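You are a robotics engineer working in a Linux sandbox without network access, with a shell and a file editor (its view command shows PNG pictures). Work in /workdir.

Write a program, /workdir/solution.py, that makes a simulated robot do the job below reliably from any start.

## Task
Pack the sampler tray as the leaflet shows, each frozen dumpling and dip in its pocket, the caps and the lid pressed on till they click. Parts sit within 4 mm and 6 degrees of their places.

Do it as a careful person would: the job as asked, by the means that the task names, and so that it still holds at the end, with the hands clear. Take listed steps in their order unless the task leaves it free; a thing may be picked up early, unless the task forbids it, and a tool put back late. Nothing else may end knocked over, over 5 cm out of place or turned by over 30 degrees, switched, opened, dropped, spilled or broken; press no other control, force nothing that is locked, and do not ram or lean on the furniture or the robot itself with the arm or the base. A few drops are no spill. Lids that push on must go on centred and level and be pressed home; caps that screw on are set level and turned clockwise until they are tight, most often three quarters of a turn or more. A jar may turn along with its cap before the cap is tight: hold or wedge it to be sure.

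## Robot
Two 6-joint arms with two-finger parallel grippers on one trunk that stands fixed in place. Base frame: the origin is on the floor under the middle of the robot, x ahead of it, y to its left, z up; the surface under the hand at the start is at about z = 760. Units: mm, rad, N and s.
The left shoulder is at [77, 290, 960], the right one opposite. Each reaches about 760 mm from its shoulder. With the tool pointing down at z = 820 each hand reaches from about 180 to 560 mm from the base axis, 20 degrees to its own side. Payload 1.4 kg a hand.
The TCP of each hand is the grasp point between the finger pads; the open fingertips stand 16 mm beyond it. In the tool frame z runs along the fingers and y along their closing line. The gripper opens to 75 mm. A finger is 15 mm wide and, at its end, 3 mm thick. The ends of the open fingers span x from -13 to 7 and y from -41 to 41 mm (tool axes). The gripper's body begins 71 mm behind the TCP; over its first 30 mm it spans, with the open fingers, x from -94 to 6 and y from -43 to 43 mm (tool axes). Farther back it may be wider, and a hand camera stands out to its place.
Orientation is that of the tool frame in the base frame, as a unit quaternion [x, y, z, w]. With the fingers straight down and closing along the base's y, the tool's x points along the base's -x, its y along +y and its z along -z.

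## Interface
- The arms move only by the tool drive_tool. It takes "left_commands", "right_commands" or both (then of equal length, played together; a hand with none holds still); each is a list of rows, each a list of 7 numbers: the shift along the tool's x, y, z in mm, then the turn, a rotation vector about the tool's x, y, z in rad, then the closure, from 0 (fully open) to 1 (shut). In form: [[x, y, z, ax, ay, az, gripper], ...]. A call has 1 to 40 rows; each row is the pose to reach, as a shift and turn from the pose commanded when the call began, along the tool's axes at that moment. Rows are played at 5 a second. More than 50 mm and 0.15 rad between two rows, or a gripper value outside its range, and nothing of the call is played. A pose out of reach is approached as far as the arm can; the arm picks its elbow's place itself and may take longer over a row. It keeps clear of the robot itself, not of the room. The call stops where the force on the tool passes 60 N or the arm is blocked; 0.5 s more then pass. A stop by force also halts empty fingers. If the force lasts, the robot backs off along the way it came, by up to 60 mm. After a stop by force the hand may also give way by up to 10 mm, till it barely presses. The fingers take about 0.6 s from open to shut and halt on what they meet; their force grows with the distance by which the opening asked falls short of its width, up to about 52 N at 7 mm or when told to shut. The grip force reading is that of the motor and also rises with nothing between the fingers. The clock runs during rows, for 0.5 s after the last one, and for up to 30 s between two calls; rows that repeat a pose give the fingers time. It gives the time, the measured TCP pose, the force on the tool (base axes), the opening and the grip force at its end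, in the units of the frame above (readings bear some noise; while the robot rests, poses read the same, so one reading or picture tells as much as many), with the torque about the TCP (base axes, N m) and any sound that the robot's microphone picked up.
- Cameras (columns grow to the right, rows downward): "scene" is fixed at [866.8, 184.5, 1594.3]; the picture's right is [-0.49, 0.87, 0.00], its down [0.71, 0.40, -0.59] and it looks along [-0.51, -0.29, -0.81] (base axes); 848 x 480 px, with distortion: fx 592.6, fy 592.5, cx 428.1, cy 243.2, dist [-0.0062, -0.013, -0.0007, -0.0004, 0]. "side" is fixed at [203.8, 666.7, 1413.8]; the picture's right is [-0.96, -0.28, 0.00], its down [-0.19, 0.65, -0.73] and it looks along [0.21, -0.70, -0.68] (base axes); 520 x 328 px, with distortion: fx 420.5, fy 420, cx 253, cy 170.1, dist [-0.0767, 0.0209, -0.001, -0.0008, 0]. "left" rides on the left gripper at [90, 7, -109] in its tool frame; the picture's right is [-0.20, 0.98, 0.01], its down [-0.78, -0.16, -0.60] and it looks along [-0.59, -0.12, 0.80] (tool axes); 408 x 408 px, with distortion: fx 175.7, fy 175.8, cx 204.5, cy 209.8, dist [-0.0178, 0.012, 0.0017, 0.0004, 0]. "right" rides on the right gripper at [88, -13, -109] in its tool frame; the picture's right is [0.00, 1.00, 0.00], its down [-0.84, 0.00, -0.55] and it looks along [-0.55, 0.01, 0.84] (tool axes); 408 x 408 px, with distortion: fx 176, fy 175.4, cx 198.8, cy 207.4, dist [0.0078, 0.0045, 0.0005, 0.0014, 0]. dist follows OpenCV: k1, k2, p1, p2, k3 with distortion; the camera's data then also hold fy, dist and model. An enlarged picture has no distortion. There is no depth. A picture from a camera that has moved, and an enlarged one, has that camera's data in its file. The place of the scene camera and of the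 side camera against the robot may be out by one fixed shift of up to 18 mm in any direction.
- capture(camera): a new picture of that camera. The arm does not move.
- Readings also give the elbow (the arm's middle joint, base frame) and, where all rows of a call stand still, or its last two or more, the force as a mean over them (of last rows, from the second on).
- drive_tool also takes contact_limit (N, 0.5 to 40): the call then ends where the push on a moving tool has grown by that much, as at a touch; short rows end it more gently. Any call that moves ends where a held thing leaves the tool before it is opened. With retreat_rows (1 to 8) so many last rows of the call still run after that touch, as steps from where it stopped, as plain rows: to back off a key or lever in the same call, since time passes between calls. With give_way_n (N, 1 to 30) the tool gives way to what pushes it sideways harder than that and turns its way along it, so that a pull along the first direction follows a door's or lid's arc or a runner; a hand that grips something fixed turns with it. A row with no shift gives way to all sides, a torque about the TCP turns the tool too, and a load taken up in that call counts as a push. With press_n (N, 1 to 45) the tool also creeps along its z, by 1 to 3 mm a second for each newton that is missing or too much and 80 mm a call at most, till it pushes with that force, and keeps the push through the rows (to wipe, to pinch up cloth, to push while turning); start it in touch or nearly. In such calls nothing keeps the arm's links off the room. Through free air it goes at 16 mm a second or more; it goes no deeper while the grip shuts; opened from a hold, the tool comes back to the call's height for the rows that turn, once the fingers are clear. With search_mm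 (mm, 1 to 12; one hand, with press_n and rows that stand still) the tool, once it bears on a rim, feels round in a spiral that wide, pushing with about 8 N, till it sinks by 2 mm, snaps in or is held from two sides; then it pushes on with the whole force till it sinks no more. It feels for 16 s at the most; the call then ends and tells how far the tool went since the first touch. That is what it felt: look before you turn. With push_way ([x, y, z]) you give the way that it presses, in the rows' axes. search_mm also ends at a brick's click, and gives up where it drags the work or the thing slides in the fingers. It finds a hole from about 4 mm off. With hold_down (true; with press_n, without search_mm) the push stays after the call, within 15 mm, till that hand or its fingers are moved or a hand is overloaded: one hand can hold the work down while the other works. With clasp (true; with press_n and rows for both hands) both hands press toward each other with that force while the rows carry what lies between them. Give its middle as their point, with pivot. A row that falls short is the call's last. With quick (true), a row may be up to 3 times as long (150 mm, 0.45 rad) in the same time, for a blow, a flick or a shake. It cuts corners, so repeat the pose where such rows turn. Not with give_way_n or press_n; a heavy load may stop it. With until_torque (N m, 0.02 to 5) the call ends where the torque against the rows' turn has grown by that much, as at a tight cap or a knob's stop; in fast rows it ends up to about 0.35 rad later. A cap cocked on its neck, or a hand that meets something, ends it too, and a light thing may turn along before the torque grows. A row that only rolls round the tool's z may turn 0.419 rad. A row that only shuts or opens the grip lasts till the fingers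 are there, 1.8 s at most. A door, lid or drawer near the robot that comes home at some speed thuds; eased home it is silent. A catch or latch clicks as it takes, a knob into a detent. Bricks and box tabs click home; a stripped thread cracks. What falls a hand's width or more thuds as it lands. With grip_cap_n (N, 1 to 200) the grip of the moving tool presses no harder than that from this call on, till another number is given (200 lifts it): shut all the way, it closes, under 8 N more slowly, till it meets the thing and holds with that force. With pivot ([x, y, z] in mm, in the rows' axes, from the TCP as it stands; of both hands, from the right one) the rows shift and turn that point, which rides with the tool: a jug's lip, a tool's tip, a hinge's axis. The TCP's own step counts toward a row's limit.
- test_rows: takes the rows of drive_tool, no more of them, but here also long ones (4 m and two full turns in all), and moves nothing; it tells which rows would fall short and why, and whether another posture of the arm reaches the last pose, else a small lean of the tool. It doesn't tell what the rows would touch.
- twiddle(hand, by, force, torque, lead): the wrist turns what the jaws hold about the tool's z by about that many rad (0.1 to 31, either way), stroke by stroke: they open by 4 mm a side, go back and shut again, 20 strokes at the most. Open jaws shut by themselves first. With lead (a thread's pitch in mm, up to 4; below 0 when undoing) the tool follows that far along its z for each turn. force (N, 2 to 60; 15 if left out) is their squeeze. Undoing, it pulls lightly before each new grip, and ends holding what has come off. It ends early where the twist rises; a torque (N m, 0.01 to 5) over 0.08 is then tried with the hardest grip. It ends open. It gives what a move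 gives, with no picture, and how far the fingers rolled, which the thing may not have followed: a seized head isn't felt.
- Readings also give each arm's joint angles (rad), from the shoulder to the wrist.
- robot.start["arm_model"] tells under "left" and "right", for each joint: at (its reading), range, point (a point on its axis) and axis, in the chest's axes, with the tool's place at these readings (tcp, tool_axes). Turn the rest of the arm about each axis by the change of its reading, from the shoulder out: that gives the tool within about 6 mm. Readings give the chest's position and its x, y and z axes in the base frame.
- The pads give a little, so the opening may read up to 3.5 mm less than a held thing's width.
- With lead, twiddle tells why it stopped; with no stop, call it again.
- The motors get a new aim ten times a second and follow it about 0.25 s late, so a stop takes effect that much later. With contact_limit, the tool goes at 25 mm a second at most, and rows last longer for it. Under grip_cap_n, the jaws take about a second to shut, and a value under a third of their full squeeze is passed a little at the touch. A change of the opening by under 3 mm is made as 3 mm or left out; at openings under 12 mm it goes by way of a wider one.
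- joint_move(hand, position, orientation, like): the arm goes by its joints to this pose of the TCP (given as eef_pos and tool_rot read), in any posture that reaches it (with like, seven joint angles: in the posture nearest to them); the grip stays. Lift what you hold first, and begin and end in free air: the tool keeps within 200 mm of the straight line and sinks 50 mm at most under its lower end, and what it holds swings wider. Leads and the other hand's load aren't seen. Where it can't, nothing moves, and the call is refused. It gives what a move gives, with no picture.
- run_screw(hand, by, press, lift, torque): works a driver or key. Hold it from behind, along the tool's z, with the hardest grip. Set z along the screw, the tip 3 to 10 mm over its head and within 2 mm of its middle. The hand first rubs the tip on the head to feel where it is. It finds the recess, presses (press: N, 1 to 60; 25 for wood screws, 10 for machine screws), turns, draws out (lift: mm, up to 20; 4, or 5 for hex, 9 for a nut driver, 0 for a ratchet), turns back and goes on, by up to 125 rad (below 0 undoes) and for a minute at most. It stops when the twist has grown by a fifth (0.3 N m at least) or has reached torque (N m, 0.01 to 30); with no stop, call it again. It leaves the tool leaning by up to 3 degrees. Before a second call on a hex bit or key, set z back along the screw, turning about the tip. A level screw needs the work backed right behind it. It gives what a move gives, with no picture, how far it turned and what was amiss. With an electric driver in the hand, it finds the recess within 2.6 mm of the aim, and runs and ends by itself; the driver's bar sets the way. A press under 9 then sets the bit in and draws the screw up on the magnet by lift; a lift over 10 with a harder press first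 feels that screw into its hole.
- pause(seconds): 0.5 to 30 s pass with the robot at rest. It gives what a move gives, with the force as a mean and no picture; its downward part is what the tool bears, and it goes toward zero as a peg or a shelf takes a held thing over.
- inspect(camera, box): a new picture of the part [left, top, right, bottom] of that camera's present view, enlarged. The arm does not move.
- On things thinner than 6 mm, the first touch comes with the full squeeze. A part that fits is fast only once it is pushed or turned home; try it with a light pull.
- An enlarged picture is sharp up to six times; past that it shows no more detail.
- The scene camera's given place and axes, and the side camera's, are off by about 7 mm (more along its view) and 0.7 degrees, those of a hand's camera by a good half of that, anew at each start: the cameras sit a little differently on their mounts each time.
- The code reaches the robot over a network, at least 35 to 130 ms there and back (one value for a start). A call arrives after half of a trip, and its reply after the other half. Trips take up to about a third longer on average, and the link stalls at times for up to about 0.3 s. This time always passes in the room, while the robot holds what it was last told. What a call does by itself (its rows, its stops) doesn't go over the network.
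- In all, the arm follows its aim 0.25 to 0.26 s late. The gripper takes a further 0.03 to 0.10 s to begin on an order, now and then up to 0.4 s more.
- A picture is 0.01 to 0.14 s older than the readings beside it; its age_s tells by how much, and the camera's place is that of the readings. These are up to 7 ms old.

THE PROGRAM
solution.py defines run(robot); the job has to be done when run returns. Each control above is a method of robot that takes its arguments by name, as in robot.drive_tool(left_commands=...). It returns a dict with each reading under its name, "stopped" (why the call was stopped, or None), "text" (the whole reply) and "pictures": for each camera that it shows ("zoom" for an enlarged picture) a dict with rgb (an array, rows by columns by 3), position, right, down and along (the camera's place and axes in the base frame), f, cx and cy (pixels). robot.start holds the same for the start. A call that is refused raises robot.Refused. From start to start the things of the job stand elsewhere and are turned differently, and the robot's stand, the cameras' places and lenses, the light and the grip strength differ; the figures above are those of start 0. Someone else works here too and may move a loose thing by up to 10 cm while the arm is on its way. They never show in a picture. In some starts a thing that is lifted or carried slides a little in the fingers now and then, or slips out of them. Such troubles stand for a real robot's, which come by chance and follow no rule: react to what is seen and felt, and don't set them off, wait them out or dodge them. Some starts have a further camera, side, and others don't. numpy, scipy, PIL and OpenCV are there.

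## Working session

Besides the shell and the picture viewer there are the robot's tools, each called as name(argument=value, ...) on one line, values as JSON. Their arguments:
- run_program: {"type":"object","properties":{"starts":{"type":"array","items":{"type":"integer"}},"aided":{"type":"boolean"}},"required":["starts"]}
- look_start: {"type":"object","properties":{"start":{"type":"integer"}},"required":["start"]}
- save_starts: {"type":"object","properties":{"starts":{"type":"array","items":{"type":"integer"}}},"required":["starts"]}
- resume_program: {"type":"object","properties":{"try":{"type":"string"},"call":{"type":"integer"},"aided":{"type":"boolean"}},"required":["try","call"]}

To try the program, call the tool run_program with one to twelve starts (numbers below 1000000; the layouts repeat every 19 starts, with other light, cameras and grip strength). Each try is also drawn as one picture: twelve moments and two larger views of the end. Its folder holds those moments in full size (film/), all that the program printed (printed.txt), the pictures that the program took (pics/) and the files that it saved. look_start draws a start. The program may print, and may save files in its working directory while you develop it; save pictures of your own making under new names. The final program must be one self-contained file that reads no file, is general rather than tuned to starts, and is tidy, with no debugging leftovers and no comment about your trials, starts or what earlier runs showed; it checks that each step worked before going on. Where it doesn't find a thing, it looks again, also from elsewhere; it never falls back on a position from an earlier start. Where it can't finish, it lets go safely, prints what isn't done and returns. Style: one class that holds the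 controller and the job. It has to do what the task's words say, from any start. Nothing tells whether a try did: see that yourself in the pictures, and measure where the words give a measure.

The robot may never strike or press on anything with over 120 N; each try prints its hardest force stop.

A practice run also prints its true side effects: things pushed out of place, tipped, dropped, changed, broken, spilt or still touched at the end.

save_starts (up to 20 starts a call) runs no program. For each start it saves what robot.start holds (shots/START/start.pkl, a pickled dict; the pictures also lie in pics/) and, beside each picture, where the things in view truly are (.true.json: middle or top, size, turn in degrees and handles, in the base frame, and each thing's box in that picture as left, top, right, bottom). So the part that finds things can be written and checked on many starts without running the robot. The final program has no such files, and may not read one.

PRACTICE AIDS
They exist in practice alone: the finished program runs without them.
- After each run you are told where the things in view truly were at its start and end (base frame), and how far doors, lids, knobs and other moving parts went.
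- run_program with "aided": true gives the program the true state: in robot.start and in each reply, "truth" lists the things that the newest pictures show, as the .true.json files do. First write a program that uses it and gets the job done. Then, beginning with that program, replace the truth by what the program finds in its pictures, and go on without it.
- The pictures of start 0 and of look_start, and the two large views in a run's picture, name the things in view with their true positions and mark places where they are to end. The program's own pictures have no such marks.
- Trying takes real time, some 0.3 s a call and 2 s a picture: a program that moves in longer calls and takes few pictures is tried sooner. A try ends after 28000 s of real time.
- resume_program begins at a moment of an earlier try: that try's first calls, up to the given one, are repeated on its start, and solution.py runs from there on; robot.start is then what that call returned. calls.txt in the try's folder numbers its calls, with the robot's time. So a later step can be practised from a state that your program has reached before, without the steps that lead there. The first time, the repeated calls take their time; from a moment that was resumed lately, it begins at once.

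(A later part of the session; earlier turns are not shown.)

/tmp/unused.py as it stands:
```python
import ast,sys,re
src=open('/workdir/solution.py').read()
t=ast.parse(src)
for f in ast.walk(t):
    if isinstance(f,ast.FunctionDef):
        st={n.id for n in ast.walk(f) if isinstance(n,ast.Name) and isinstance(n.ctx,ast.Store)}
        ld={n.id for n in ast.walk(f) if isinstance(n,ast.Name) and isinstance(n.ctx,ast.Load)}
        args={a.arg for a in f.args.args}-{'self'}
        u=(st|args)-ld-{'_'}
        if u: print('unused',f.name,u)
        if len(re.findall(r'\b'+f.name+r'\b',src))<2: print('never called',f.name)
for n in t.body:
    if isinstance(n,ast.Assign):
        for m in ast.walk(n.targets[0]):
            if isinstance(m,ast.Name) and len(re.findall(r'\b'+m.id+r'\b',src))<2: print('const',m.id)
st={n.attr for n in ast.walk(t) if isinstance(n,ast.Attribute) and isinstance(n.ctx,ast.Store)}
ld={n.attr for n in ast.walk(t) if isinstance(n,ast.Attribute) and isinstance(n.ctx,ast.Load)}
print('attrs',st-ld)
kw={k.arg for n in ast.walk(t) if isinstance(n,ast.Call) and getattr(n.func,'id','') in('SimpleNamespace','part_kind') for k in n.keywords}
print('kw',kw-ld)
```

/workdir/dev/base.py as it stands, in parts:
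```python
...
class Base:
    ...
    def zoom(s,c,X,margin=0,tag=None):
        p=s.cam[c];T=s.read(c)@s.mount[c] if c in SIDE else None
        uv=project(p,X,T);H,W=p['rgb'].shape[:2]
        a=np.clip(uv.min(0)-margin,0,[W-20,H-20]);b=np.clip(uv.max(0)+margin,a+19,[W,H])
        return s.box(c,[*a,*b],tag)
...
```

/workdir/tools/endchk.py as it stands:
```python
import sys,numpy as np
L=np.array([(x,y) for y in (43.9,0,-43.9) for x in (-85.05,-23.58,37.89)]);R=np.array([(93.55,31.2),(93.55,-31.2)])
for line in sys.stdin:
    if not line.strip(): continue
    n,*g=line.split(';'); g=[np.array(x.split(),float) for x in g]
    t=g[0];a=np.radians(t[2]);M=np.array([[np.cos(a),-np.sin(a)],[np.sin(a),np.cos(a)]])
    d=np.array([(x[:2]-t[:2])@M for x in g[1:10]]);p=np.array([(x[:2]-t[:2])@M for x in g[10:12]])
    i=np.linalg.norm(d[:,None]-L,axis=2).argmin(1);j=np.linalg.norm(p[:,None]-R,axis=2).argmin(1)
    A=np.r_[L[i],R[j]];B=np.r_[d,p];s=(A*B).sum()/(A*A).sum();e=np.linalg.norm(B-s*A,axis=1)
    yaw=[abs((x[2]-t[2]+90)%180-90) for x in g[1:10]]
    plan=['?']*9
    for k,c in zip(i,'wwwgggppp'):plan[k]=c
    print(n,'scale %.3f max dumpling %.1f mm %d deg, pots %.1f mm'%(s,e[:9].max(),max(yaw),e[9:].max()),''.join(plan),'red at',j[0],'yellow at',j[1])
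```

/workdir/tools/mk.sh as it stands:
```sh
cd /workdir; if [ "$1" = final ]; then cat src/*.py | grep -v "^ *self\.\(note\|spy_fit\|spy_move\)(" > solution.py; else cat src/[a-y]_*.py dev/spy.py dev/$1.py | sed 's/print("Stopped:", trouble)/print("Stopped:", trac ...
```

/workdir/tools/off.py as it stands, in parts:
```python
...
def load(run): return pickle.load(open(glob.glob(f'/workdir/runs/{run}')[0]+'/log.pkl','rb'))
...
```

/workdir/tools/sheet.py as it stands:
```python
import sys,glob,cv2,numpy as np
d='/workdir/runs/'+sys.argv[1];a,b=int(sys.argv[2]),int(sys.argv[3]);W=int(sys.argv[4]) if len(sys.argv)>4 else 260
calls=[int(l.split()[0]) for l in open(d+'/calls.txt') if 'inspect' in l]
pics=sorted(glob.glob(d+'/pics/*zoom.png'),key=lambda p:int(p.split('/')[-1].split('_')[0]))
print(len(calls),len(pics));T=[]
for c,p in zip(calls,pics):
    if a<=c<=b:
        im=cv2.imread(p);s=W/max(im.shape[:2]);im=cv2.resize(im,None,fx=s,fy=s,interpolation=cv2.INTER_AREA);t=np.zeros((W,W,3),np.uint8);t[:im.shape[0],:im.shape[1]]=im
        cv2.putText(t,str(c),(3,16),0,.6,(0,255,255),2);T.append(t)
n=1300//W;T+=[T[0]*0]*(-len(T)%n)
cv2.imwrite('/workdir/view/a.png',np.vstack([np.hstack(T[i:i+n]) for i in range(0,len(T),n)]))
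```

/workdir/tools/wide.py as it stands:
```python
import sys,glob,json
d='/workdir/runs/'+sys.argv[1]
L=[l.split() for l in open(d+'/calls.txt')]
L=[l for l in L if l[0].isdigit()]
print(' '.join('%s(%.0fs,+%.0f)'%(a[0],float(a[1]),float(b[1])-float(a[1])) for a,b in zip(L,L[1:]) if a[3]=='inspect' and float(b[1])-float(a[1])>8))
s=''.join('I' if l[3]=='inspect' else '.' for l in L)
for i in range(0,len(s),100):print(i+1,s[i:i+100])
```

```bash
cd /workdir && sh tools/mk.sh final && python /tmp/unused.py; awk 'length>120' solution.py; grep -n "note(\|spy\|open(\|truth" solution.py; cp solution.py /tmp/final_045.py; rm -rf /tmp/src_v13; cp -r src /tmp/src_v13; diff /tmp/final_039.py solution.py; tail -8 solution.py
```

```text
never called __init__
attrs set()
kw {None}
1035,1036c1035,1036
<                 self.slots = [SimpleNamespace(kind=kind, colour=colour, place=np.array(place), lies=None, clicked=False)
<                               for kind, colour, place in slots]
---
>                 self.slots = [SimpleNamespace(kind=kind, colour=colour, place=np.array(place), leeway=0.88,
>                                               lies=None, clicked=False) for kind, colour, place in slots]
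1366a1367,1373
>     def hidden(self, view, thing):
>         """Whether nearer parts cover much of a part in a view."""
>         clouds = [carry(part.pose, part.kind.cloud * self.scale) for part in [thing] + self.everything()]
>         ranges = [np.linalg.norm(cloud.mean(0) - view.eye[:3, 3]) for cloud in clouds]
>         nearer = [cloud for cloud, distance in zip(clouds, ranges) if distance < ranges[0]]
>         return sample(view.clear - self.without(view, nearer).clear, project(view, clouds[0])).mean() > 0.4
> 
1368c1375
<         """Look whether a part still lies about where it did, and note its place."""
---
>         """Look whether a part still lies about where it did, and note its place; if it is hidden, the grip tells."""
1369a1377,1378
>         if self.hidden(view, thing):
>             return True
1412a1422,1425
>         if kind is DUMPLING and self.over_tray(thing.pose) and abs(grasp.tool[2, 1]) > 0.18:
>             # The upper finger of a leaning hand only gets low enough if the lower one touches the tray.
>             self.set_fingers(hand, grasp.width + 7)
>             self.slide(hand, shift(z=-4) @ self.true_tool(hand), learn=0)
1571a1585,1590
>     def let_pass(self, slot, thing):
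>         """Leave a part that is hard to set better in its slot; False if it is outside even the full tolerance."""
>         self.forget(thing)
>         slot.leeway = 1
>         return self.check_slot(self.busy, slot, 0.95)
> 
1575a1595,1597
>         hard = self.setbacks in (3, 6, 9) or (move.cost > 40 and slot.leeway < 1)
>         if hard and slot.kind is DUMPLING and np.linalg.norm((move.thing.pose - self.seat(slot))[:3, 3]) < 6:
>             return self.let_pass(slot, move.thing)
1694c1716
<         return all([self.check_slot(hand, slot, 0.86) for slot in uppermost if not slot.clicked])
---
>         return all([self.check_slot(hand, slot, slot.leeway) for slot in uppermost if not slot.clicked])
        self.withdraw()
        self.park(self.busy)
        left = [label(slot) for slot in self.undone()] if self.slots else ["the whole job"]
        print("Not done: " + ", ".join(left) if left else "The tray is packed; caps and lid have clicked.")


def run(robot):
    Packer(robot).pack()
```

run_program(starts=[236,237,238,239,240,241,242,243,244,245,246,247])

```text
start 236: the program ran to its end; ended at 984 s after 712 calls; force stops 0; side effects: none; picture: runs/045_start236/film.png
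truly, at the start (base frame, mm): black sampler tray middle [492.0, -155.0, 772.0], turned -71.0 degrees; frozen white dumpling middle [320.0, 228.0, 785.0], turned -60.0 degrees; frozen white dumpling middle [328.0, 132.0, 785.0], turned -142.0 degrees; frozen white dumpling middle [385.0, 158.0, 785.0], turned 105.0 degrees; frozen green dumpling middle [459.0, 141.0, 785.0], turned 169.0 degrees; frozen green dumpling middle [454.0, 222.0, 785.0], turned 132.0 degrees; frozen green dumpling middle [465.0, 99.0, 785.0], turned -3.0 degrees; frozen purple dumpling middle [336.0, 71.0, 785.0], turned -28.0 degrees; frozen purple dumpling middle [372.0, 252.0, 785.0], turned -14.0 degrees; frozen purple dumpling middle [413.0, 74.0, 785.0], turned 74.0 degrees; red dip pot middle [375.0, -165.0, 780.0], turned 57.0 degrees; yellow dip pot middle [349.0, -247.0, 780.0], turned 161.0 degrees; white pot cap middle [351.0, -36.0, 772.0], turned -108.0 degrees; white pot cap middle [465.0, -338.0, 772.0], turned -28.0 degrees; clear sampler lid middle [454.0, -470.0, 796.0], turned -160.0 degrees; frozen dumpling tray middle [392.0, 157.0, 772.0], turned -78.0 degrees
truly, at the end (base frame, mm): black sampler tray middle [488.0, -156.0, 772.0], turned -70.0 degrees; frozen white dumpling middle [422.0, -93.0, 786.0], turned -70.0 degrees; frozen white dumpling middle [538.0, -175.0, 786.0], turned 112.0 degrees; frozen white dumpling middle [482.0, -136.0, 786.0], turned 115.0 degrees; frozen green dumpling middle [461.0, -79.0, 786.0], turned 111.0 degrees; frozen green dumpling middle [519.0, -122.0, 786.0], turned -70.0 degrees; frozen green dumpling middle [461.0, -204.0, 786.0], turned -72.0 degrees; frozen purple dumpling middle [500.0, -66.0, 786.0], turned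 110.0 degrees; frozen purple dumpling middle [442.0, -152.0, 786.0], turned 112.0 degrees; frozen purple dumpling middle [501.0, -190.0, 786.0], turned -68.0 degrees; red dip pot middle [490.0, -251.0, 784.0], turned -58.0 degrees; yellow dip pot middle [545.0, -229.0, 784.0], turned 108.0 degrees; white pot cap middle [545.0, -229.0, 797.0], turned -152.0 degrees; white pot cap middle [490.0, -251.0, 797.0], turned -55.0 degrees; clear sampler lid middle [488.0, -156.0, 801.0], turned -70.0 degrees; frozen dumpling tray middle [392.0, 157.0, 772.0], turned -78.0 degrees
The tray is packed; caps and lid have clicked.

start 237: the program ran to its end; ended at 878 s after 633 calls; force stops 0; side effects: none; picture: runs/045_start237/film.png
truly, at the start (base frame, mm): black sampler tray middle [506.0, -234.0, 759.0], turned -107.0 degrees; frozen white dumpling middle [577.0, 130.0, 772.0], turned 158.0 degrees; frozen white dumpling middle [429.0, 17.0, 772.0], turned -81.0 degrees; frozen white dumpling middle [523.0, 29.0, 772.0], turned 35.0 degrees; frozen green dumpling middle [509.0, 161.0, 772.0], turned 81.0 degrees; frozen green dumpling middle [560.0, 75.0, 772.0], turned 94.0 degrees; frozen green dumpling middle [444.0, 89.0, 772.0], turned -168.0 degrees; frozen purple dumpling middle [517.0, 95.0, 772.0], turned -128.0 degrees; frozen purple dumpling middle [462.0, 173.0, 772.0], turned -104.0 degrees; frozen purple dumpling middle [548.0, -14.0, 772.0], turned 88.0 degrees; red dip pot middle [364.0, -427.0, 767.0], turned 11.0 degrees; yellow dip pot middle [373.0, -80.0, 767.0], turned 126.0 degrees; white pot cap middle [539.0, -426.0, 758.0], turned 143.0 degrees; white pot cap middle [351.0, -241.0, 758.0], turned 17.0 degrees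; clear sampler lid middle [477.0, -614.0, 785.0], turned 15.0 degrees; frozen dumpling tray middle [516.0, 80.0, 758.0], turned -96.0 degrees
truly, at the end (base frame, mm): black sampler tray middle [505.0, -231.0, 759.0], turned -109.0 degrees; frozen white dumpling middle [492.0, -135.0, 773.0], turned -109.0 degrees; frozen white dumpling middle [537.0, -280.0, 773.0], turned -109.0 degrees; frozen white dumpling middle [514.0, -207.0, 773.0], turned 72.0 degrees; frozen green dumpling middle [534.0, -150.0, 773.0], turned 71.0 degrees; frozen green dumpling middle [452.0, -254.0, 773.0], turned 71.0 degrees; frozen green dumpling middle [556.0, -222.0, 773.0], turned -109.0 degrees; frozen purple dumpling middle [577.0, -164.0, 773.0], turned -110.0 degrees; frozen purple dumpling middle [473.0, -194.0, 773.0], turned -112.0 degrees; frozen purple dumpling middle [494.0, -268.0, 773.0], turned 72.0 degrees; red dip pot middle [444.0, -310.0, 772.0], turned 84.0 degrees; yellow dip pot middle [504.0, -331.0, 772.0], turned 136.0 degrees; white pot cap middle [444.0, -310.0, 785.0], turned 152.0 degrees; white pot cap middle [504.0, -331.0, 785.0], turned -43.0 degrees; clear sampler lid middle [505.0, -231.0, 790.0], turned 71.0 degrees
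A green dumpling doesn't sit well enough in its place.
The step for a green dumpling has to be repeated.
The tray is packed; caps and lid have clicked.

start 238: the program ran to its end; ended at 927 s after 695 calls; force stops 0; side effects: none; picture: runs/045_start238/film.png
truly, at the start (base frame, mm): black sampler tray middle [530.0, 81.0, 770.0], turned -90.0 degrees; frozen white dumpling middle [425.0, 362.0, 783.0], turned 64.0 degrees; frozen white dumpling middle [366.0, 312.0, 783.0], turned 80.0 degrees; frozen white dumpling middle [519.0, 291.0, 783.0], turned 39.0 degrees; frozen green dumpling middle [404.0, 438.0, 783.0], turned 132.0 degrees; frozen green dumpling middle [462.0, 419.0, 783.0], turned -9.0 degrees; frozen green dumpling middle [491.0, 359.0, 783.0], turned -152.0 degrees; frozen purple dumpling middle [333.0, 397.0, 783.0], turned -51.0 degrees; frozen purple dumpling middle [464.0, 303.0, 783.0], turned -146.0 degrees; frozen purple dumpling middle [403.0, 254.0, 783.0], turned -8.0 degrees; red dip pot middle [317.0, 491.0, 778.0], turned 179.0 degrees; yellow dip pot middle [336.0, 136.0, 778.0], turned -50.0 degrees; white pot cap middle [381.0, 18.0, 769.0], turned -116.0 degrees; white pot cap middle [402.0, -96.0, 769.0], turned -96.0 degrees; clear sampler lid middle [590.0, -220.0, 795.0], turned -56.0 degrees; frozen dumpling tray middle [438.0, 352.0, 769.0], turned -66.0 degrees
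truly, at the end (base frame, mm): black sampler tray middle [531.0, 81.0, 770.0], turned -90.0 degrees; frozen white dumpling middle [530.0, 102.0, 784.0], turned 90.0 degrees; frozen white dumpling middle [573.0, 43.0, 784.0], turned 90.0 degrees; frozen white dumpling middle [488.0, 165.0, 784.0], turned -90.0 degrees; frozen green dumpling middle [574.0, 101.0, 784.0], turned 93.0 degrees; frozen green dumpling middle [531.0, 165.0, 784.0], turned 90.0 degrees; frozen green dumpling middle [489.0, 43.0, 784.0], turned 91.0 degrees; frozen purple dumpling middle [573.0, 164.0, 784.0], turned 90.0 degrees; frozen purple dumpling middle [531.0, 45.0, 784.0], turned -91.0 degrees; frozen purple dumpling middle [488.0, 105.0, 784.0], turned -90.0 degrees; red dip pot middle [500.0, -11.0, 782.0], turned 46.0 degrees; yellow dip pot middle [561.0, -10.0, 782.0], turned -79.0 degrees; white pot cap middle [500.0, -11.0, 795.0], turned -103.0 degrees; white pot cap middle [561.0, -10.0, 795.0], turned -109.0 degrees; clear sampler lid middle [531.0, 81.0, 800.0], turned -91.0 degrees; frozen dumpling tray middle [438.0, 352.0, 769.0], turned -66.0 degrees
The step for a teal lid has to be repeated.
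The tray is packed; caps and lid have clicked.

start 239: the program ran to its end; ended at 1014 s after 702 calls; force stops 0; side effects: none; picture: runs/045_start239/film.png
truly, at the start (base frame, mm): black sampler tray middle [415.0, -212.0, 768.0], turned -99.0 degrees; frozen white dumpling middle [405.0, 69.0, 782.0], turned 169.0 degrees; frozen white dumpling middle [340.0, 136.0, 782.0], turned 28.0 degrees; frozen white dumpling middle [343.0, 63.0, 782.0], turned -97.0 degrees; frozen green dumpling middle [417.0, 185.0, 782.0], turned 45.0 degrees; frozen green dumpling middle [473.0, 118.0, 782.0], turned -162.0 degrees; frozen green dumpling middle [472.0, 28.0, 782.0], turned -131.0 degrees; frozen purple dumpling middle [465.0, 176.0, 782.0], turned -82.0 degrees; frozen purple dumpling middle [401.0, 120.0, 782.0], turned -71.0 degrees; frozen purple dumpling middle [358.0, 202.0, 782.0], turned 3.0 degrees; red dip pot middle [237.0, 4.0, 776.0], turned -19.0 degrees; yellow dip pot middle [300.0, -215.0, 776.0], turned 68.0 degrees; white pot cap middle [220.0, -56.0, 768.0], turned 53.0 degrees; white pot cap middle [312.0, -85.0, 768.0], turned 32.0 degrees; clear sampler lid middle [386.0, -520.0, 794.0], turned -156.0 degrees; frozen dumpling tray middle [401.0, 120.0, 768.0], turned -96.0 degrees
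truly, at the end (base frame, mm): black sampler tray middle [419.0, -212.0, 768.0], turned -100.0 degrees; frozen white dumpling middle [390.0, -122.0, 783.0], turned -99.0 degrees; frozen white dumpling middle [457.0, -259.0, 783.0], turned 84.0 degrees; frozen white dumpling middle [423.0, -189.0, 783.0], turned -99.0 degrees; frozen green dumpling middle [369.0, -242.0, 783.0], turned -99.0 degrees; frozen green dumpling middle [433.0, -127.0, 783.0], turned 81.0 degrees; frozen green dumpling middle [466.0, -196.0, 783.0], turned -100.0 degrees; frozen purple dumpling middle [379.0, -181.0, 783.0], turned -99.0 degrees; frozen purple dumpling middle [476.0, -135.0, 783.0], turned -99.0 degrees; frozen purple dumpling middle [412.0, -250.0, 783.0], turned -99.0 degrees; red dip pot middle [372.0, -300.0, 781.0], turned -139.0 degrees; yellow dip pot middle [434.0, -311.0, 781.0], turned 89.0 degrees; white pot cap middle [372.0, -300.0, 794.0], turned 59.0 degrees; white pot cap middle [434.0, -311.0, 794.0], turned -8.0 degrees; clear sampler lid middle [419.0, -212.0, 799.0], turned -100.0 degrees; frozen dumpling tray middle [401.0, 120.0, 768.0], turned -96.0 degrees
A white dumpling isn't where it was last seen.
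The step for a white dumpling has to be repeated.
A move fell short: stopped in row 6 (right hand): the held thing left the tool; the commanded pose is now the measured one
A teal lid slipped out of the fingers.
The step for a teal lid has to be repeated.
The tray is packed; caps and lid have clicked.

start 240: the program ran to its end; ended at 1106 s after 771 calls; force stops 0; side effects: none; picture: runs/045_start240/film.png
truly, at the start (base frame, mm): black sampler tray middle [535.0, -95.0, 771.0], turned -94.0 degrees; frozen white dumpling middle [590.0, 116.0, 784.0], turned -168.0 degrees; frozen white dumpling middle [462.0, 244.0, 784.0], turned 143.0 degrees; frozen white dumpling middle [477.0, 185.0, 784.0], turned 68.0 degrees; frozen green dumpling middle [534.0, 241.0, 784.0], turned 170.0 degrees; frozen green dumpling middle [591.0, 229.0, 784.0], turned -41.0 degrees; frozen green dumpling middle [584.0, 179.0, 784.0], turned 158.0 degrees; frozen purple dumpling middle [475.0, 113.0, 784.0], turned -114.0 degrees; frozen purple dumpling middle [529.0, 107.0, 784.0], turned 163.0 degrees; frozen purple dumpling middle [528.0, 161.0, 784.0], turned 153.0 degrees; red dip pot middle [362.0, 61.0, 778.0], turned -154.0 degrees; yellow dip pot middle [409.0, -37.0, 778.0], turned 143.0 degrees; white pot cap middle [337.0, -168.0, 770.0], turned 141.0 degrees; white pot cap middle [424.0, -306.0, 770.0], turned -46.0 degrees; clear sampler lid middle [438.0, -430.0, 795.0], turned -179.0 degrees
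truly, at the end (base frame, mm): black sampler tray middle [531.0, -90.0, 771.0], turned -93.0 degrees; frozen white dumpling middle [495.0, -7.0, 784.0], turned 86.0 degrees; frozen white dumpling middle [532.0, -67.0, 784.0], turned -90.0 degrees; frozen white dumpling middle [571.0, -128.0, 784.0], turned 87.0 degrees; frozen green dumpling middle [575.0, -69.0, 784.0], turned 89.0 degrees; frozen green dumpling middle [535.0, -12.0, 784.0], turned 85.0 degrees; frozen green dumpling middle [489.0, -122.0, 784.0], turned 87.0 degrees; frozen purple dumpling middle [579.0, -11.0, 784.0], turned -94.0 degrees; frozen purple dumpling middle [530.0, -126.0, 784.0], turned -92.0 degrees; frozen purple dumpling middle [492.0, -64.0, 784.0], turned 87.0 degrees; red dip pot middle [496.0, -177.0, 783.0], turned -148.0 degrees; yellow dip pot middle [555.0, -180.0, 783.0], turned 149.0 degrees; white pot cap middle [555.0, -180.0, 795.0], turned 129.0 degrees; white pot cap middle [496.0, -177.0, 795.0], turned -21.0 degrees; clear sampler lid middle [531.0, -90.0, 800.0], turned -93.0 degrees
A white dumpling doesn't sit well enough in its place.
The step for a white dumpling has to be repeated.
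A green dumpling doesn't sit well enough in its place.
The step for a green dumpling has to be repeated.
The tray is packed; caps and lid have clicked.

start 241: the program ran to its end; ended at 771 s after 580 calls; force stops 0; side effects: none; picture: runs/045_start241/film.png
truly, at the start (base frame, mm): black sampler tray middle [474.0, -40.0, 768.0], turned -97.0 degrees; frozen white dumpling middle [325.0, 350.0, 781.0], turned 179.0 degrees; frozen white dumpling middle [341.0, 281.0, 781.0], turned -164.0 degrees; frozen white dumpling middle [334.0, 197.0, 781.0], turned 148.0 degrees; frozen green dumpling middle [466.0, 343.0, 781.0], turned 50.0 degrees; frozen green dumpling middle [401.0, 260.0, 781.0], turned -73.0 degrees; frozen green dumpling middle [383.0, 363.0, 781.0], turned 117.0 degrees; frozen purple dumpling middle [464.0, 198.0, 781.0], turned 7.0 degrees; frozen purple dumpling middle [441.0, 275.0, 781.0], turned 125.0 degrees; frozen purple dumpling middle [393.0, 186.0, 781.0], turned -140.0 degrees; red dip pot middle [342.0, 102.0, 776.0], turned 66.0 degrees; yellow dip pot middle [327.0, 29.0, 776.0], turned 89.0 degrees; white pot cap middle [330.0, -84.0, 767.0], turned 3.0 degrees; white pot cap middle [332.0, -155.0, 767.0], turned 104.0 degrees; clear sampler lid middle [489.0, -305.0, 793.0], turned -5.0 degrees; frozen dumpling tray middle [401.0, 276.0, 768.0], turned -86.0 degrees
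truly, at the end (base frame, mm): black sampler tray middle [471.0, -41.0, 768.0], turned -98.0 degrees; frozen white dumpling middle [473.0, -20.0, 782.0], turned 82.0 degrees; frozen white dumpling middle [509.0, -83.0, 782.0], turned 83.0 degrees; frozen white dumpling middle [440.0, 46.0, 782.0], turned 82.0 degrees; frozen green dumpling middle [482.0, 40.0, 782.0], turned 82.0 degrees; frozen green dumpling middle [424.0, -74.0, 782.0], turned -93.0 degrees; frozen green dumpling middle [517.0, -25.0, 782.0], turned 84.0 degrees; frozen purple dumpling middle [466.0, -77.0, 782.0], turned 82.0 degrees; frozen purple dumpling middle [525.0, 33.0, 782.0], turned -98.0 degrees; frozen purple dumpling middle [430.0, -14.0, 782.0], turned 83.0 degrees; red dip pot middle [429.0, -128.0, 780.0], turned 71.0 degrees; yellow dip pot middle [489.0, -136.0, 780.0], turned 116.0 degrees; white pot cap middle [429.0, -128.0, 793.0], turned -38.0 degrees; white pot cap middle [489.0, -136.0, 793.0], turned 104.0 degrees; clear sampler lid middle [471.0, -41.0, 798.0], turned 82.0 degrees; frozen dumpling tray middle [401.0, 276.0, 768.0], turned -86.0 degrees
The tray is packed; caps and lid have clicked.

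start 242: the program ran to its end; ended at 852 s after 607 calls; force stops 0; side effects: none; picture: runs/045_start242/film.png
truly, at the start (base frame, mm): black sampler tray middle [467.0, -330.0, 767.0], turned 91.0 degrees; frozen white dumpling middle [509.0, -63.0, 780.0], turned 79.0 degrees; frozen white dumpling middle [435.0, 72.0, 780.0], turned 95.0 degrees; frozen white dumpling middle [449.0, -93.0, 780.0], turned -60.0 degrees; frozen green dumpling middle [491.0, 97.0, 780.0], turned 18.0 degrees; frozen green dumpling middle [579.0, 71.0, 780.0], turned -142.0 degrees; frozen green dumpling middle [446.0, -2.0, 780.0], turned 46.0 degrees; frozen purple dumpling middle [497.0, 19.0, 780.0], turned 109.0 degrees; frozen purple dumpling middle [574.0, 20.0, 780.0], turned 1.0 degrees; frozen purple dumpling middle [558.0, -48.0, 780.0], turned -135.0 degrees; red dip pot middle [372.0, -174.0, 775.0], turned -66.0 degrees; yellow dip pot middle [317.0, -331.0, 775.0], turned -32.0 degrees; white pot cap middle [335.0, -268.0, 767.0], turned -72.0 degrees; white pot cap middle [322.0, -496.0, 767.0], turned -84.0 degrees; clear sampler lid middle [490.0, -586.0, 792.0], turned 159.0 degrees; frozen dumpling tray middle [505.0, 6.0, 767.0], turned -93.0 degrees
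truly, at the end (base frame, mm): black sampler tray middle [467.0, -330.0, 767.0], turned 91.0 degrees; frozen white dumpling middle [511.0, -411.0, 781.0], turned -89.0 degrees; frozen white dumpling middle [469.0, -350.0, 781.0], turned -89.0 degrees; frozen white dumpling middle [426.0, -293.0, 781.0], turned 91.0 degrees; frozen green dumpling middle [469.0, -414.0, 781.0], turned -90.0 degrees; frozen green dumpling middle [509.0, -292.0, 781.0], turned -89.0 degrees; frozen green dumpling middle [426.0, -353.0, 781.0], turned 91.0 degrees; frozen purple dumpling middle [426.0, -412.0, 781.0], turned 90.0 degrees; frozen purple dumpling middle [510.0, -352.0, 781.0], turned 91.0 degrees; frozen purple dumpling middle [467.0, -294.0, 781.0], turned -89.0 degrees; red dip pot middle [495.0, -240.0, 780.0], turned -36.0 degrees; yellow dip pot middle [435.0, -241.0, 780.0], turned 58.0 degrees; white pot cap middle [435.0, -241.0, 792.0], turned -56.0 degrees; white pot cap middle [495.0, -240.0, 792.0], turned -13.0 degrees; clear sampler lid middle [467.0, -330.0, 796.0], turned 91.0 degrees
A green dumpling isn't where it was last seen.
The step for a green dumpling has to be repeated.
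The tray is packed; caps and lid have clicked.

start 243: the program ran to its end; ended at 1881 s after 1255 calls; force stops 0; side effects: frozen purple1 on the floor; picture: runs/045_start243/film.png
truly, at the start (base frame, mm): black sampler tray middle [592.0, -115.0, 763.0], turned -77.0 degrees; frozen white dumpling middle [442.0, 201.0, 776.0], turned 129.0 degrees; frozen white dumpling middle [566.0, 201.0, 776.0], turned 68.0 degrees; frozen white dumpling middle [514.0, 180.0, 776.0], turned -70.0 degrees; frozen green dumpling middle [585.0, 107.0, 776.0], turned -164.0 degrees; frozen green dumpling middle [467.0, 105.0, 776.0], turned -62.0 degrees; frozen green dumpling middle [510.0, 105.0, 776.0], turned -107.0 degrees; frozen purple dumpling middle [552.0, 259.0, 776.0], turned 51.0 degrees; frozen purple dumpling middle [428.0, 148.0, 776.0], turned 32.0 degrees; frozen purple dumpling middle [477.0, 243.0, 776.0], turned 6.0 degrees; red dip pot middle [437.0, -56.0, 771.0], turned 100.0 degrees; yellow dip pot middle [466.0, -175.0, 771.0], turned 130.0 degrees; white pot cap middle [496.0, -395.0, 762.0], turned 139.0 degrees; white pot cap middle [430.0, -233.0, 762.0], turned 177.0 degrees; clear sampler lid middle [668.0, -359.0, 788.0], turned -157.0 degrees; frozen dumpling tray middle [508.0, 169.0, 763.0], turned -74.0 degrees
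truly, at the end (base frame, mm): black sampler tray middle [579.0, -117.0, 763.0], turned -76.0 degrees; frozen white dumpling middle [630.0, -141.0, 777.0], turned 103.0 degrees; frozen white dumpling middle [518.0, -44.0, 777.0], turned -76.0 degrees; frozen white dumpling middle [575.0, -94.0, 777.0], turned -75.0 degrees; frozen green dumpling middle [546.0, -161.0, 777.0], turned -76.0 degrees; frozen green dumpling middle [616.0, -85.0, 777.0], turned -75.0 degrees; frozen green dumpling middle [560.0, -36.0, 777.0], turned -75.0 degrees; frozen purple dumpling middle [552.0, 259.0, 776.0], turned 51.0 degrees; frozen purple dumpling middle [651.0, 276.0, 8.0], turned 84.0 degrees; frozen purple dumpling middle [601.0, -25.0, 777.0], turned -77.0 degrees; red dip pot middle [437.0, -56.0, 771.0], turned 100.0 degrees; yellow dip pot middle [466.0, -175.0, 771.0], turned 130.0 degrees; white pot cap middle [496.0, -395.0, 762.0], turned 139.0 degrees; white pot cap middle [430.0, -233.0, 762.0], turned 177.0 degrees; clear sampler lid middle [668.0, -359.0, 788.0], turned -157.0 degrees
The step for a white dumpling has to be repeated.
A move fell short: stopped in row 6 (right hand): the held thing left the tool; the commanded pose is now the measured one
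A purple dumpling slipped out of the fingers.
The step for a purple dumpling has to be repeated.
Stopped: not found: purple dumpling
Not done: purple dumpling, purple dumpling, yellow pot, red pot, white cap, white cap, teal lid

start 244: the program ran to its end; ended at 994 s after 731 calls; force stops 0; side effects: none; picture: runs/045_start244/film.png
truly, at the start (base frame, mm): black sampler tray middle [403.0, -147.0, 756.0], turned -91.0 degrees; frozen white dumpling middle [411.0, 178.0, 769.0], turned -149.0 degrees; frozen white dumpling middle [398.0, 61.0, 769.0], turned -39.0 degrees; frozen white dumpling middle [353.0, 41.0, 769.0], turned 86.0 degrees; frozen green dumpling middle [472.0, 124.0, 769.0], turned -73.0 degrees; frozen green dumpling middle [445.0, 29.0, 769.0], turned -133.0 degrees; frozen green dumpling middle [417.0, 102.0, 769.0], turned 105.0 degrees; frozen purple dumpling middle [357.0, 211.0, 769.0], turned 67.0 degrees; frozen purple dumpling middle [335.0, 115.0, 769.0], turned -73.0 degrees; frozen purple dumpling middle [471.0, 202.0, 769.0], turned -86.0 degrees; red dip pot middle [254.0, -154.0, 764.0], turned -150.0 degrees; yellow dip pot middle [294.0, -70.0, 764.0], turned 1.0 degrees; white pot cap middle [293.0, -318.0, 756.0], turned 167.0 degrees; white pot cap middle [217.0, -333.0, 756.0], turned -3.0 degrees; clear sampler lid middle [362.0, -518.0, 781.0], turned 84.0 degrees; frozen dumpling tray middle [406.0, 118.0, 756.0], turned -94.0 degrees
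truly, at the end (base frame, mm): black sampler tray middle [406.0, -148.0, 756.0], turned -90.0 degrees; frozen white dumpling middle [407.0, -123.0, 770.0], turned 89.0 degrees; frozen white dumpling middle [366.0, -66.0, 770.0], turned -91.0 degrees; frozen white dumpling middle [450.0, -184.0, 770.0], turned 91.0 degrees; frozen green dumpling middle [365.0, -184.0, 770.0], turned -90.0 degrees; frozen green dumpling middle [450.0, -124.0, 770.0], turned -90.0 degrees; frozen green dumpling middle [407.0, -66.0, 770.0], turned 90.0 degrees; frozen purple dumpling middle [408.0, -184.0, 770.0], turned -90.0 degrees; frozen purple dumpling middle [450.0, -66.0, 770.0], turned -89.0 degrees; frozen purple dumpling middle [364.0, -123.0, 770.0], turned -90.0 degrees; red dip pot middle [376.0, -239.0, 769.0], turned -159.0 degrees; yellow dip pot middle [436.0, -238.0, 769.0], turned 11.0 degrees; white pot cap middle [436.0, -238.0, 781.0], turned 156.0 degrees; white pot cap middle [376.0, -239.0, 781.0], turned 45.0 degrees; clear sampler lid middle [406.0, -148.0, 786.0], turned -90.0 degrees; frozen dumpling tray middle [406.0, 118.0, 756.0], turned -94.0 degrees
A move fell short: stopped in row 5 (left hand): the held thing left the tool; the commanded pose is now the measured one
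A green dumpling slipped out of the fingers.
The step for a green dumpling has to be repeated.
A green dumpling isn't where it was last seen.
The step for a green dumpling has to be repeated.
The tray is packed; caps and lid have clicked.

start 245: the program ran to its end; ended at 695 s after 540 calls; force stops 0; side effects: none; picture: runs/045_start245/film.png
truly, at the start (base frame, mm): black sampler tray middle [395.0, -38.0, 769.0], turned -77.0 degrees; frozen white dumpling middle [349.0, 260.0, 782.0], turned 175.0 degrees; frozen white dumpling middle [288.0, 239.0, 782.0], turned 74.0 degrees; frozen white dumpling middle [389.0, 350.0, 782.0], turned -62.0 degrees; frozen green dumpling middle [335.0, 337.0, 782.0], turned -8.0 degrees; frozen green dumpling middle [266.0, 319.0, 782.0], turned 137.0 degrees; frozen green dumpling middle [361.0, 187.0, 782.0], turned -138.0 degrees; frozen purple dumpling middle [292.0, 167.0, 782.0], turned 88.0 degrees; frozen purple dumpling middle [404.0, 245.0, 782.0], turned -112.0 degrees; frozen purple dumpling middle [416.0, 167.0, 782.0], turned -59.0 degrees; red dip pot middle [280.0, -143.0, 776.0], turned -96.0 degrees; yellow dip pot middle [252.0, 40.0, 776.0], turned 154.0 degrees; white pot cap middle [263.0, -16.0, 768.0], turned 131.0 degrees; white pot cap middle [315.0, -243.0, 768.0], turned 78.0 degrees; clear sampler lid middle [514.0, -342.0, 794.0], turned -147.0 degrees; frozen dumpling tray middle [346.0, 247.0, 768.0], turned -82.0 degrees
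truly, at the end (base frame, mm): black sampler tray middle [397.0, -37.0, 769.0], turned -77.0 degrees; frozen white dumpling middle [446.0, -65.0, 783.0], turned 102.0 degrees; frozen white dumpling middle [391.0, -13.0, 783.0], turned 103.0 degrees; frozen white dumpling middle [336.0, 35.0, 783.0], turned 103.0 degrees; frozen green dumpling middle [434.0, -6.0, 783.0], turned -77.0 degrees; frozen green dumpling middle [379.0, 45.0, 783.0], turned 103.0 degrees; frozen green dumpling middle [363.0, -85.0, 783.0], turned 103.0 degrees; frozen purple dumpling middle [421.0, 55.0, 783.0], turned 103.0 degrees; frozen purple dumpling middle [348.0, -24.0, 783.0], turned -77.0 degrees; frozen purple dumpling middle [404.0, -75.0, 783.0], turned -76.0 degrees; red dip pot middle [386.0, -136.0, 781.0], turned -72.0 degrees; yellow dip pot middle [447.0, -123.0, 781.0], turned 158.0 degrees; white pot cap middle [386.0, -136.0, 794.0], turned 97.0 degrees; white pot cap middle [447.0, -123.0, 794.0], turned 120.0 degrees; clear sampler lid middle [397.0, -37.0, 799.0], turned -77.0 degrees; frozen dumpling tray middle [346.0, 247.0, 768.0], turned -82.0 degrees
The tray is packed; caps and lid have clicked.

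start 246: the program ran to its end; ended at 990 s after 733 calls; force stops 0; side effects: none; picture: runs/045_start246/film.png
truly, at the start (base frame, mm): black sampler tray middle [400.0, -150.0, 767.0], turned -84.0 degrees; frozen white dumpling middle [420.0, 62.0, 780.0], turned -90.0 degrees; frozen white dumpling middle [500.0, 40.0, 780.0], turned -24.0 degrees; frozen white dumpling middle [523.0, 161.0, 780.0], turned 53.0 degrees; frozen green dumpling middle [452.0, 163.0, 780.0], turned -143.0 degrees; frozen green dumpling middle [521.0, 83.0, 780.0], turned -140.0 degrees; frozen green dumpling middle [391.0, 202.0, 780.0], turned -113.0 degrees; frozen purple dumpling middle [369.0, 29.0, 780.0], turned -158.0 degrees; frozen purple dumpling middle [376.0, 133.0, 780.0], turned 13.0 degrees; frozen purple dumpling middle [450.0, 111.0, 780.0], turned -1.0 degrees; red dip pot middle [221.0, -308.0, 775.0], turned -170.0 degrees; yellow dip pot middle [259.0, -14.0, 775.0], turned 60.0 degrees; white pot cap middle [251.0, -163.0, 766.0], turned 20.0 degrees; white pot cap middle [245.0, -249.0, 766.0], turned 146.0 degrees; clear sampler lid middle [339.0, -455.0, 791.0], turned 178.0 degrees; frozen dumpling tray middle [440.0, 111.0, 767.0], turned -97.0 degrees
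truly, at the end (base frame, mm): black sampler tray middle [406.0, -159.0, 767.0], turned -85.0 degrees; frozen white dumpling middle [452.0, -191.0, 781.0], turned -85.0 degrees; frozen white dumpling middle [357.0, -81.0, 781.0], turned -84.0 degrees; frozen white dumpling middle [405.0, -134.0, 781.0], turned -86.0 degrees; frozen green dumpling middle [400.0, -79.0, 781.0], turned 95.0 degrees; frozen green dumpling middle [445.0, -133.0, 781.0], turned 95.0 degrees; frozen green dumpling middle [369.0, -200.0, 781.0], turned 94.0 degrees; frozen purple dumpling middle [440.0, -73.0, 781.0], turned -85.0 degrees; frozen purple dumpling middle [409.0, -195.0, 781.0], turned -84.0 degrees; frozen purple dumpling middle [362.0, -141.0, 781.0], turned -85.0 degrees; red dip pot middle [383.0, -249.0, 779.0], turned 66.0 degrees; yellow dip pot middle [443.0, -245.0, 779.0], turned -28.0 degrees; white pot cap middle [443.0, -245.0, 792.0], turned -89.0 degrees; white pot cap middle [383.0, -249.0, 792.0], turned 38.0 degrees; clear sampler lid middle [406.0, -159.0, 796.0], turned -85.0 degrees; dumpling middle [595.0, -517.0, 773.0]
The step for a white dumpling has to be repeated.
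The tray is packed; caps and lid have clicked.

start 247: the program ran to its end; ended at 736 s after 538 calls; force stops 0; side effects: none; picture: runs/045_start247/film.png
truly, at the start (base frame, mm): black sampler tray middle [424.0, -68.0, 766.0], turned -91.0 degrees; frozen white dumpling middle [309.0, 284.0, 779.0], turned -177.0 degrees; frozen white dumpling middle [381.0, 213.0, 779.0], turned 171.0 degrees; frozen white dumpling middle [326.0, 187.0, 779.0], turned -72.0 degrees; frozen green dumpling middle [460.0, 202.0, 779.0], turned 166.0 degrees; frozen green dumpling middle [366.0, 151.0, 779.0], turned 94.0 degrees; frozen green dumpling middle [320.0, 122.0, 779.0], turned 70.0 degrees; frozen purple dumpling middle [434.0, 308.0, 779.0], turned -1.0 degrees; frozen purple dumpling middle [381.0, 266.0, 779.0], turned 149.0 degrees; frozen purple dumpling middle [447.0, 140.0, 779.0], turned 145.0 degrees; red dip pot middle [247.0, 62.0, 774.0], turned -147.0 degrees; yellow dip pot middle [307.0, -27.0, 774.0], turned -32.0 degrees; white pot cap middle [246.0, -51.0, 765.0], turned -85.0 degrees; white pot cap middle [251.0, -149.0, 765.0], turned -86.0 degrees; clear sampler lid middle [375.0, -466.0, 791.0], turned -90.0 degrees; frozen dumpling tray middle [381.0, 213.0, 766.0], turned -90.0 degrees
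truly, at the end (base frame, mm): black sampler tray middle [428.0, -68.0, 766.0], turned -91.0 degrees; frozen white dumpling middle [385.0, 17.0, 780.0], turned 89.0 degrees; frozen white dumpling middle [472.0, -107.0, 780.0], turned 85.0 degrees; frozen white dumpling middle [427.0, -45.0, 780.0], turned -91.0 degrees; frozen green dumpling middle [383.0, -106.0, 780.0], turned 89.0 degrees; frozen green dumpling middle [430.0, 15.0, 780.0], turned 90.0 degrees; frozen green dumpling middle [471.0, -46.0, 780.0], turned 89.0 degrees; frozen purple dumpling middle [427.0, -106.0, 780.0], turned -90.0 degrees; frozen purple dumpling middle [472.0, 15.0, 780.0], turned 89.0 degrees; frozen purple dumpling middle [383.0, -45.0, 780.0], turned 90.0 degrees; red dip pot middle [394.0, -162.0, 779.0], turned -156.0 degrees; yellow dip pot middle [456.0, -162.0, 779.0], turned -2.0 degrees; white pot cap middle [394.0, -162.0, 792.0], turned -166.0 degrees; white pot cap middle [456.0, -162.0, 792.0], turned -116.0 degrees; clear sampler lid middle [428.0, -68.0, 796.0], turned 89.0 degrees; frozen dumpling tray middle [381.0, 210.0, 766.0], turned -90.0 degrees
The tray is packed; caps and lid have clicked.
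```

```bash
cd /workdir/tools && cat > /tmp/e45.txt <<'E'
236;488 -156 -70;422 -93 -70;538 -175 112;482 -136 115;461 -79 111;519 -122 -70;461 -204 -72;500 -66 110;442 -152 112;501 -190 -68;490 -251;545 -229
237;505 -231 -109;492 -135 -109;537 -280 -109;514 -207 72;534 -150 71;452 -254 71;556 -222 -109;577 -164 -110;473 -194 -112;494 -268 72;444 -310;504 -331
238;531 81 -90;530 102 90;573 43 90;488 165 -90;574 101 93;531 165 90;489 43 91;573 164 90;531 45 -91;488 105 -90;500 -11;561 -10
239;419 -212 -100;390 -122 -99;457 -259 84;423 -189 -99;369 -242 -99;433 -127 81;466 -196 -100;379 -181 -99;476 -135 -99;412 -250 -99;372 -300;434 -311
240;531 -90 -93;495 -7 86;532 -67 -90;571 -128 87;575 -69 89;535 -12 85;489 -122 87;579 -11 -94;530 -126 -92;492 -64 87;496 -177;555 -180
241;471 -41 -98;473 -20 82;509 -83 83;440 46 82;482 40 82;424 -74 -93;517 -25 84;466 -77 82;525 33 -98;430 -14 83;429 -128;489 -136
242;467 -330 91;511 -411 -89;469 -350 -89;426 -293 91;469 -414 -90;509 -292 -89;426 -353 91;426 -412 90;510 -352 91;467 -294 -89;495 -240;435 -241
244;406 -148 -90;407 -123 89;366 -66 -91;450 -184 91;365 -184 -90;450 -124 -90;407 -66 90;408 -184 -90;450 -66 -89;364 -123 -90;376 -239;436 -238
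245;397 -37 -77;446 -65 102;391 -13 103;336 35 103;434 -6 -77;379 45 103;363 -85 103;421 55 103;348 -24 -77;404 -75 -76;386 -136;447 -123
246;406 -159 -85;452 -191 -85;357 -81 -84;405 -134 -86;400 -79 95;445 -133 95;369 -200 94;440 -73 -85;409 -195 -84;362 -141 -85;383 -249;443 -245
247;428 -68 -91;385 17 89;472 -107 85;427 -45 -91;383 -106 89;430 15 90;471 -46 89;427 -106 -90;472 15 89;383 -45 90;394 -162;456 -162
E
python endchk.py < /tmp/e45.txt; python wide.py 045_start243 | head -9
```

```text
236 scale 0.948 max dumpling 2.9 mm 5 deg, pots 1.7 mm pgwgwpwpg red at 1 yellow at 0
237 scale 1.014 max dumpling 3.0 mm 3 deg, pots 0.5 mm pgwgwpwpg red at 1 yellow at 0
238 scale 0.977 max dumpling 3.0 mm 3 deg, pots 0.8 mm pgwgwpwpg red at 1 yellow at 0
239 scale 1.008 max dumpling 2.1 mm 4 deg, pots 0.8 mm pgwgwpwpg red at 1 yellow at 0
240 scale 0.946 max dumpling 2.5 mm 3 deg, pots 0.9 mm pgwgwpwpg red at 1 yellow at 0
241 scale 0.971 max dumpling 2.5 mm 5 deg, pots 1.4 mm pgwgwpwpg red at 1 yellow at 0
242 scale 0.962 max dumpling 3.1 mm 1 deg, pots 0.6 mm pgwgwpwpg red at 1 yellow at 0
244 scale 0.967 max dumpling 2.5 mm 1 deg, pots 0.6 mm pgwgwpwpg red at 1 yellow at 0
245 scale 0.998 max dumpling 2.4 mm 1 deg, pots 2.4 mm pgwgwpwpg red at 1 yellow at 0
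246 scale 0.954 max dumpling 2.8 mm 1 deg, pots 1.9 mm pgwgwpwpg red at 1 yellow at 0
247 scale 0.996 max dumpling 2.1 mm 4 deg, pots 1.9 mm pgwgwpwpg red at 1 yellow at 0
388(626s,+9) 471(715s,+9) 631(911s,+9) 663(954s,+9) 704(1004s,+9)
1 ..I..I.I..I.I.I.I.I.I.I.I.I.I.IIIIIII..I.I.I.I.I.I.I.I.I.I.I.I.I.I.I..I.I.I.I.I.I.I.I.I.I.I.I.I.I.I.
101 I.I.I.I..I.I.I.I.I.I.I.I..I.I.I.I.I.I.I..I..I.I..I.I..I.I.I.I.I.I..I.I.I.I.I.I.I.I.I..I.I.I.I.I.I.I.
201 .I.I..I.I.I.I..I.I.I.I.I.I.I.I.I.I.I.I.I.I.I.I..I.I.I.I.I.I.I.I.I.I.I.I.I.I.I.I.I.I.I.I.I.I.I.I.I.I.
301 I.I.I.I.I.I.I.I..I.I.I.I.I.I.I.I.I.I.I.I.I.I.I.I..I.I.I.I.I.I.I.I.I.I.I..I.I.I.I.I.I.I.I.I.I........
401 I...............I...............I...............I..I.I.I........I.....I..I.I..I..I.I.I.......I......
501 .I.......I.........I.........I.......I.................I.I..I..I........I.I......I..I.I.I......I..I.
601 I.......I..I.I.I........I.II.II..I...I..........I..I.I.I......I.I...I....I..I.I.I.....I.............
701 ...I..I.I..I..I........I.I....I..I.I.I......I...I.I.....I..I.I.I......I.II.II.I.I..I..I.........I.I.
```

View /workdir/runs/045_start243/film.png

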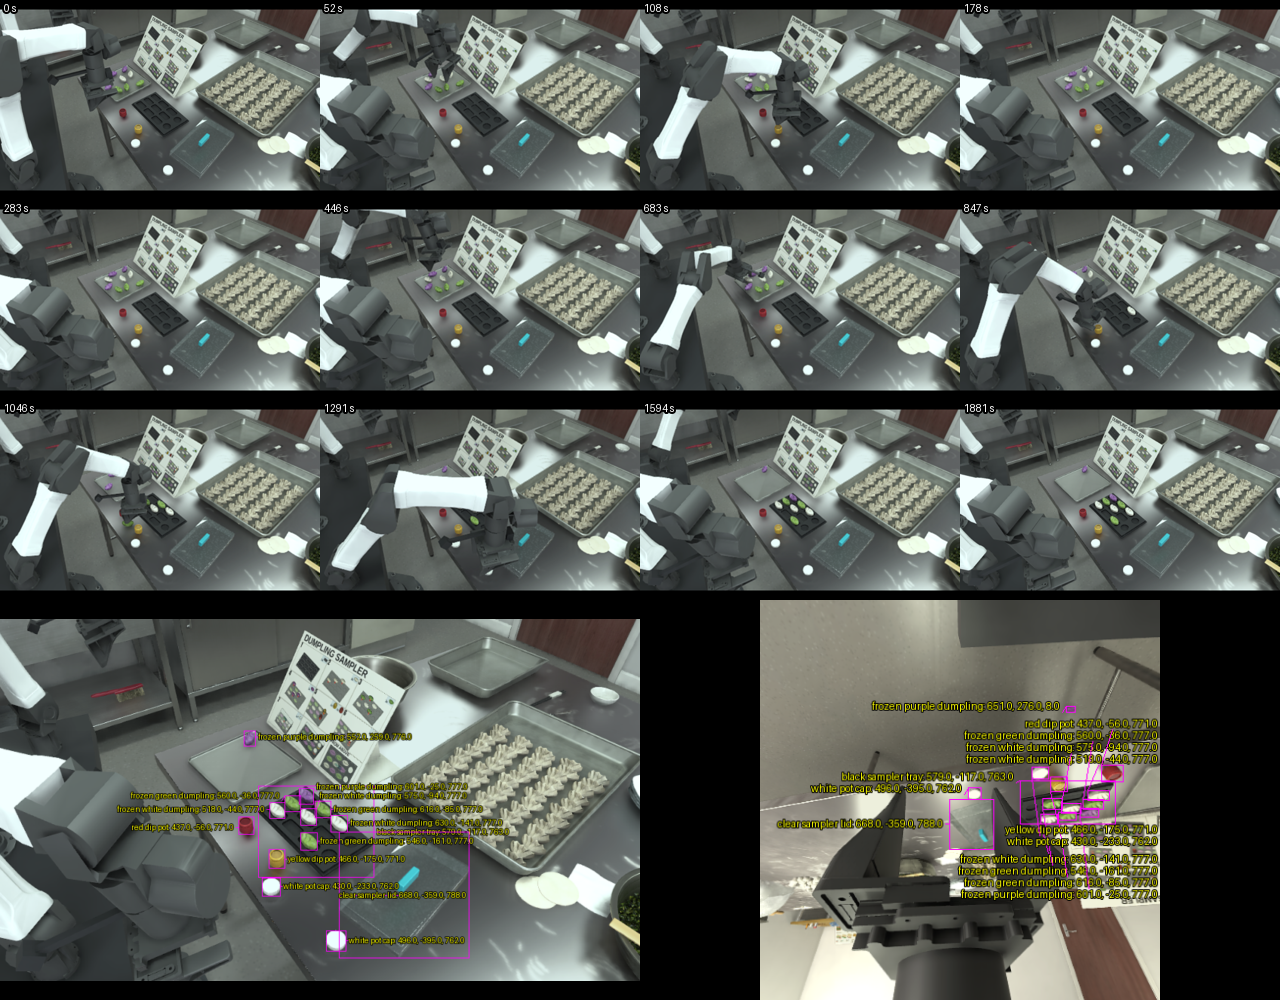

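```bash
cd /workdir/tools && python wide.py 045_start243 | sed -n 9,12p; python - <<'E'
import glob,json,numpy as np
d='/workdir/runs/045_start243'
calls=[(int(l.split()[0]),l.split()[1]) for l in open(d+'/calls.txt') if 'inspect' in l]
pics=sorted(glob.glob(d+'/pics/*zoom.json'),key=lambda p:int(p.split('/')[-1].split('_')[0]))
for (c,t),p in zip(calls,pics):
    if 795<c<870:
        j=json.load(open(p));print(c,t,np.round(j['position']),round(j['f']))
E
python sheet.py 045_start243 815 865 215
```

```text
701 ...I..I.I..I..I........I.I....I..I.I.I......I...I.I.....I..I.I.I......I.II.II.I.I..I..I.........I.I.
801 ...I.....I.I..I.I..I.I.I.I.I.I.I..I.I.I.I.I.I.I..I.I.I.I.I.I.I.I.I.I.I.I.I.I.I.I.I.I.I.I.I.I.I..I.I.
901 I.I.I.I.I.I.I.I.I.I.I.I.I.I.I.I..I.I.I.I.I.I.I.I.I.I.I.I.I.I.I.I..I.I.I.I.I.I.I.I.I.I.I.I.I.I.I.I.I.
1001 I..I.I.I.I.I.I.I.I.I.I.I.I.I.I.I.I.I.I.I.I.I.I.I.I.I.I.I..I.I.I.I.I.I.I.I.I.I.I.I.I.I.I.I.I.I..I.I.I
797 1153.8 [367. -45. 954.] 550
799 1155.5 [368. -43. 916.] 529
804 1159.9 [367. -44. 888.] 510
810 1169.7 [ 347.  -97. 1093.] 258
812 1172.8 [ 150.  -96. 1093.] 286
815 1180.1 [ 343.  154. 1085.] 278
817 1184.0 [ 417.  228. 1010.] 308
820 1192.0 [ 413. -147. 1074.] 271
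822 1195.4 [ 343. -321. 1094.] 270
824 1198.5 [ 154. -339. 1093.] 273
826 1202.3 [ 473. -328. 1059.] 288
828 1205.5 [ 468. -538. 1064.] 328
830 1208.0 [ 357. -580. 1089.] 252
832 1211.1 [ 153. -580. 1096.] 220
835 1216.9 [ 153.  148. 1096.] 288
837 1220.4 [ 153.  396. 1084.] 280
839 1224.0 [ 352.  391. 1082.] 268
841 1229.6 [ 461.  359. 1058.] 321
843 1234.5 [ 325.  691. 1040.] 344
845 1237.9 [ 338.  622. 1072.] 257
847 1240.8 [ 150.  638. 1098.] 263
850 1247.2 [ 345. -120. 1058.] 313
852 1249.9 [ 197. -122. 1048.] 342
854 1252.7 [ 346.   26. 1037.] 288
856 1255.4 [ 436. -107.  990.] 301
858 1258.2 [ 363. -284. 1039.] 316
860 1261.8 [ 462. -267. 1058.] 341
862 1265.0 [ 495. -235.  970.] 342
864 1268.1 [442. -52. 965.] 380
866 1271.3 [ 355.    9. 1046.] 392
868 1274.7 [ 198.   35. 1048.] 317
490 490
```

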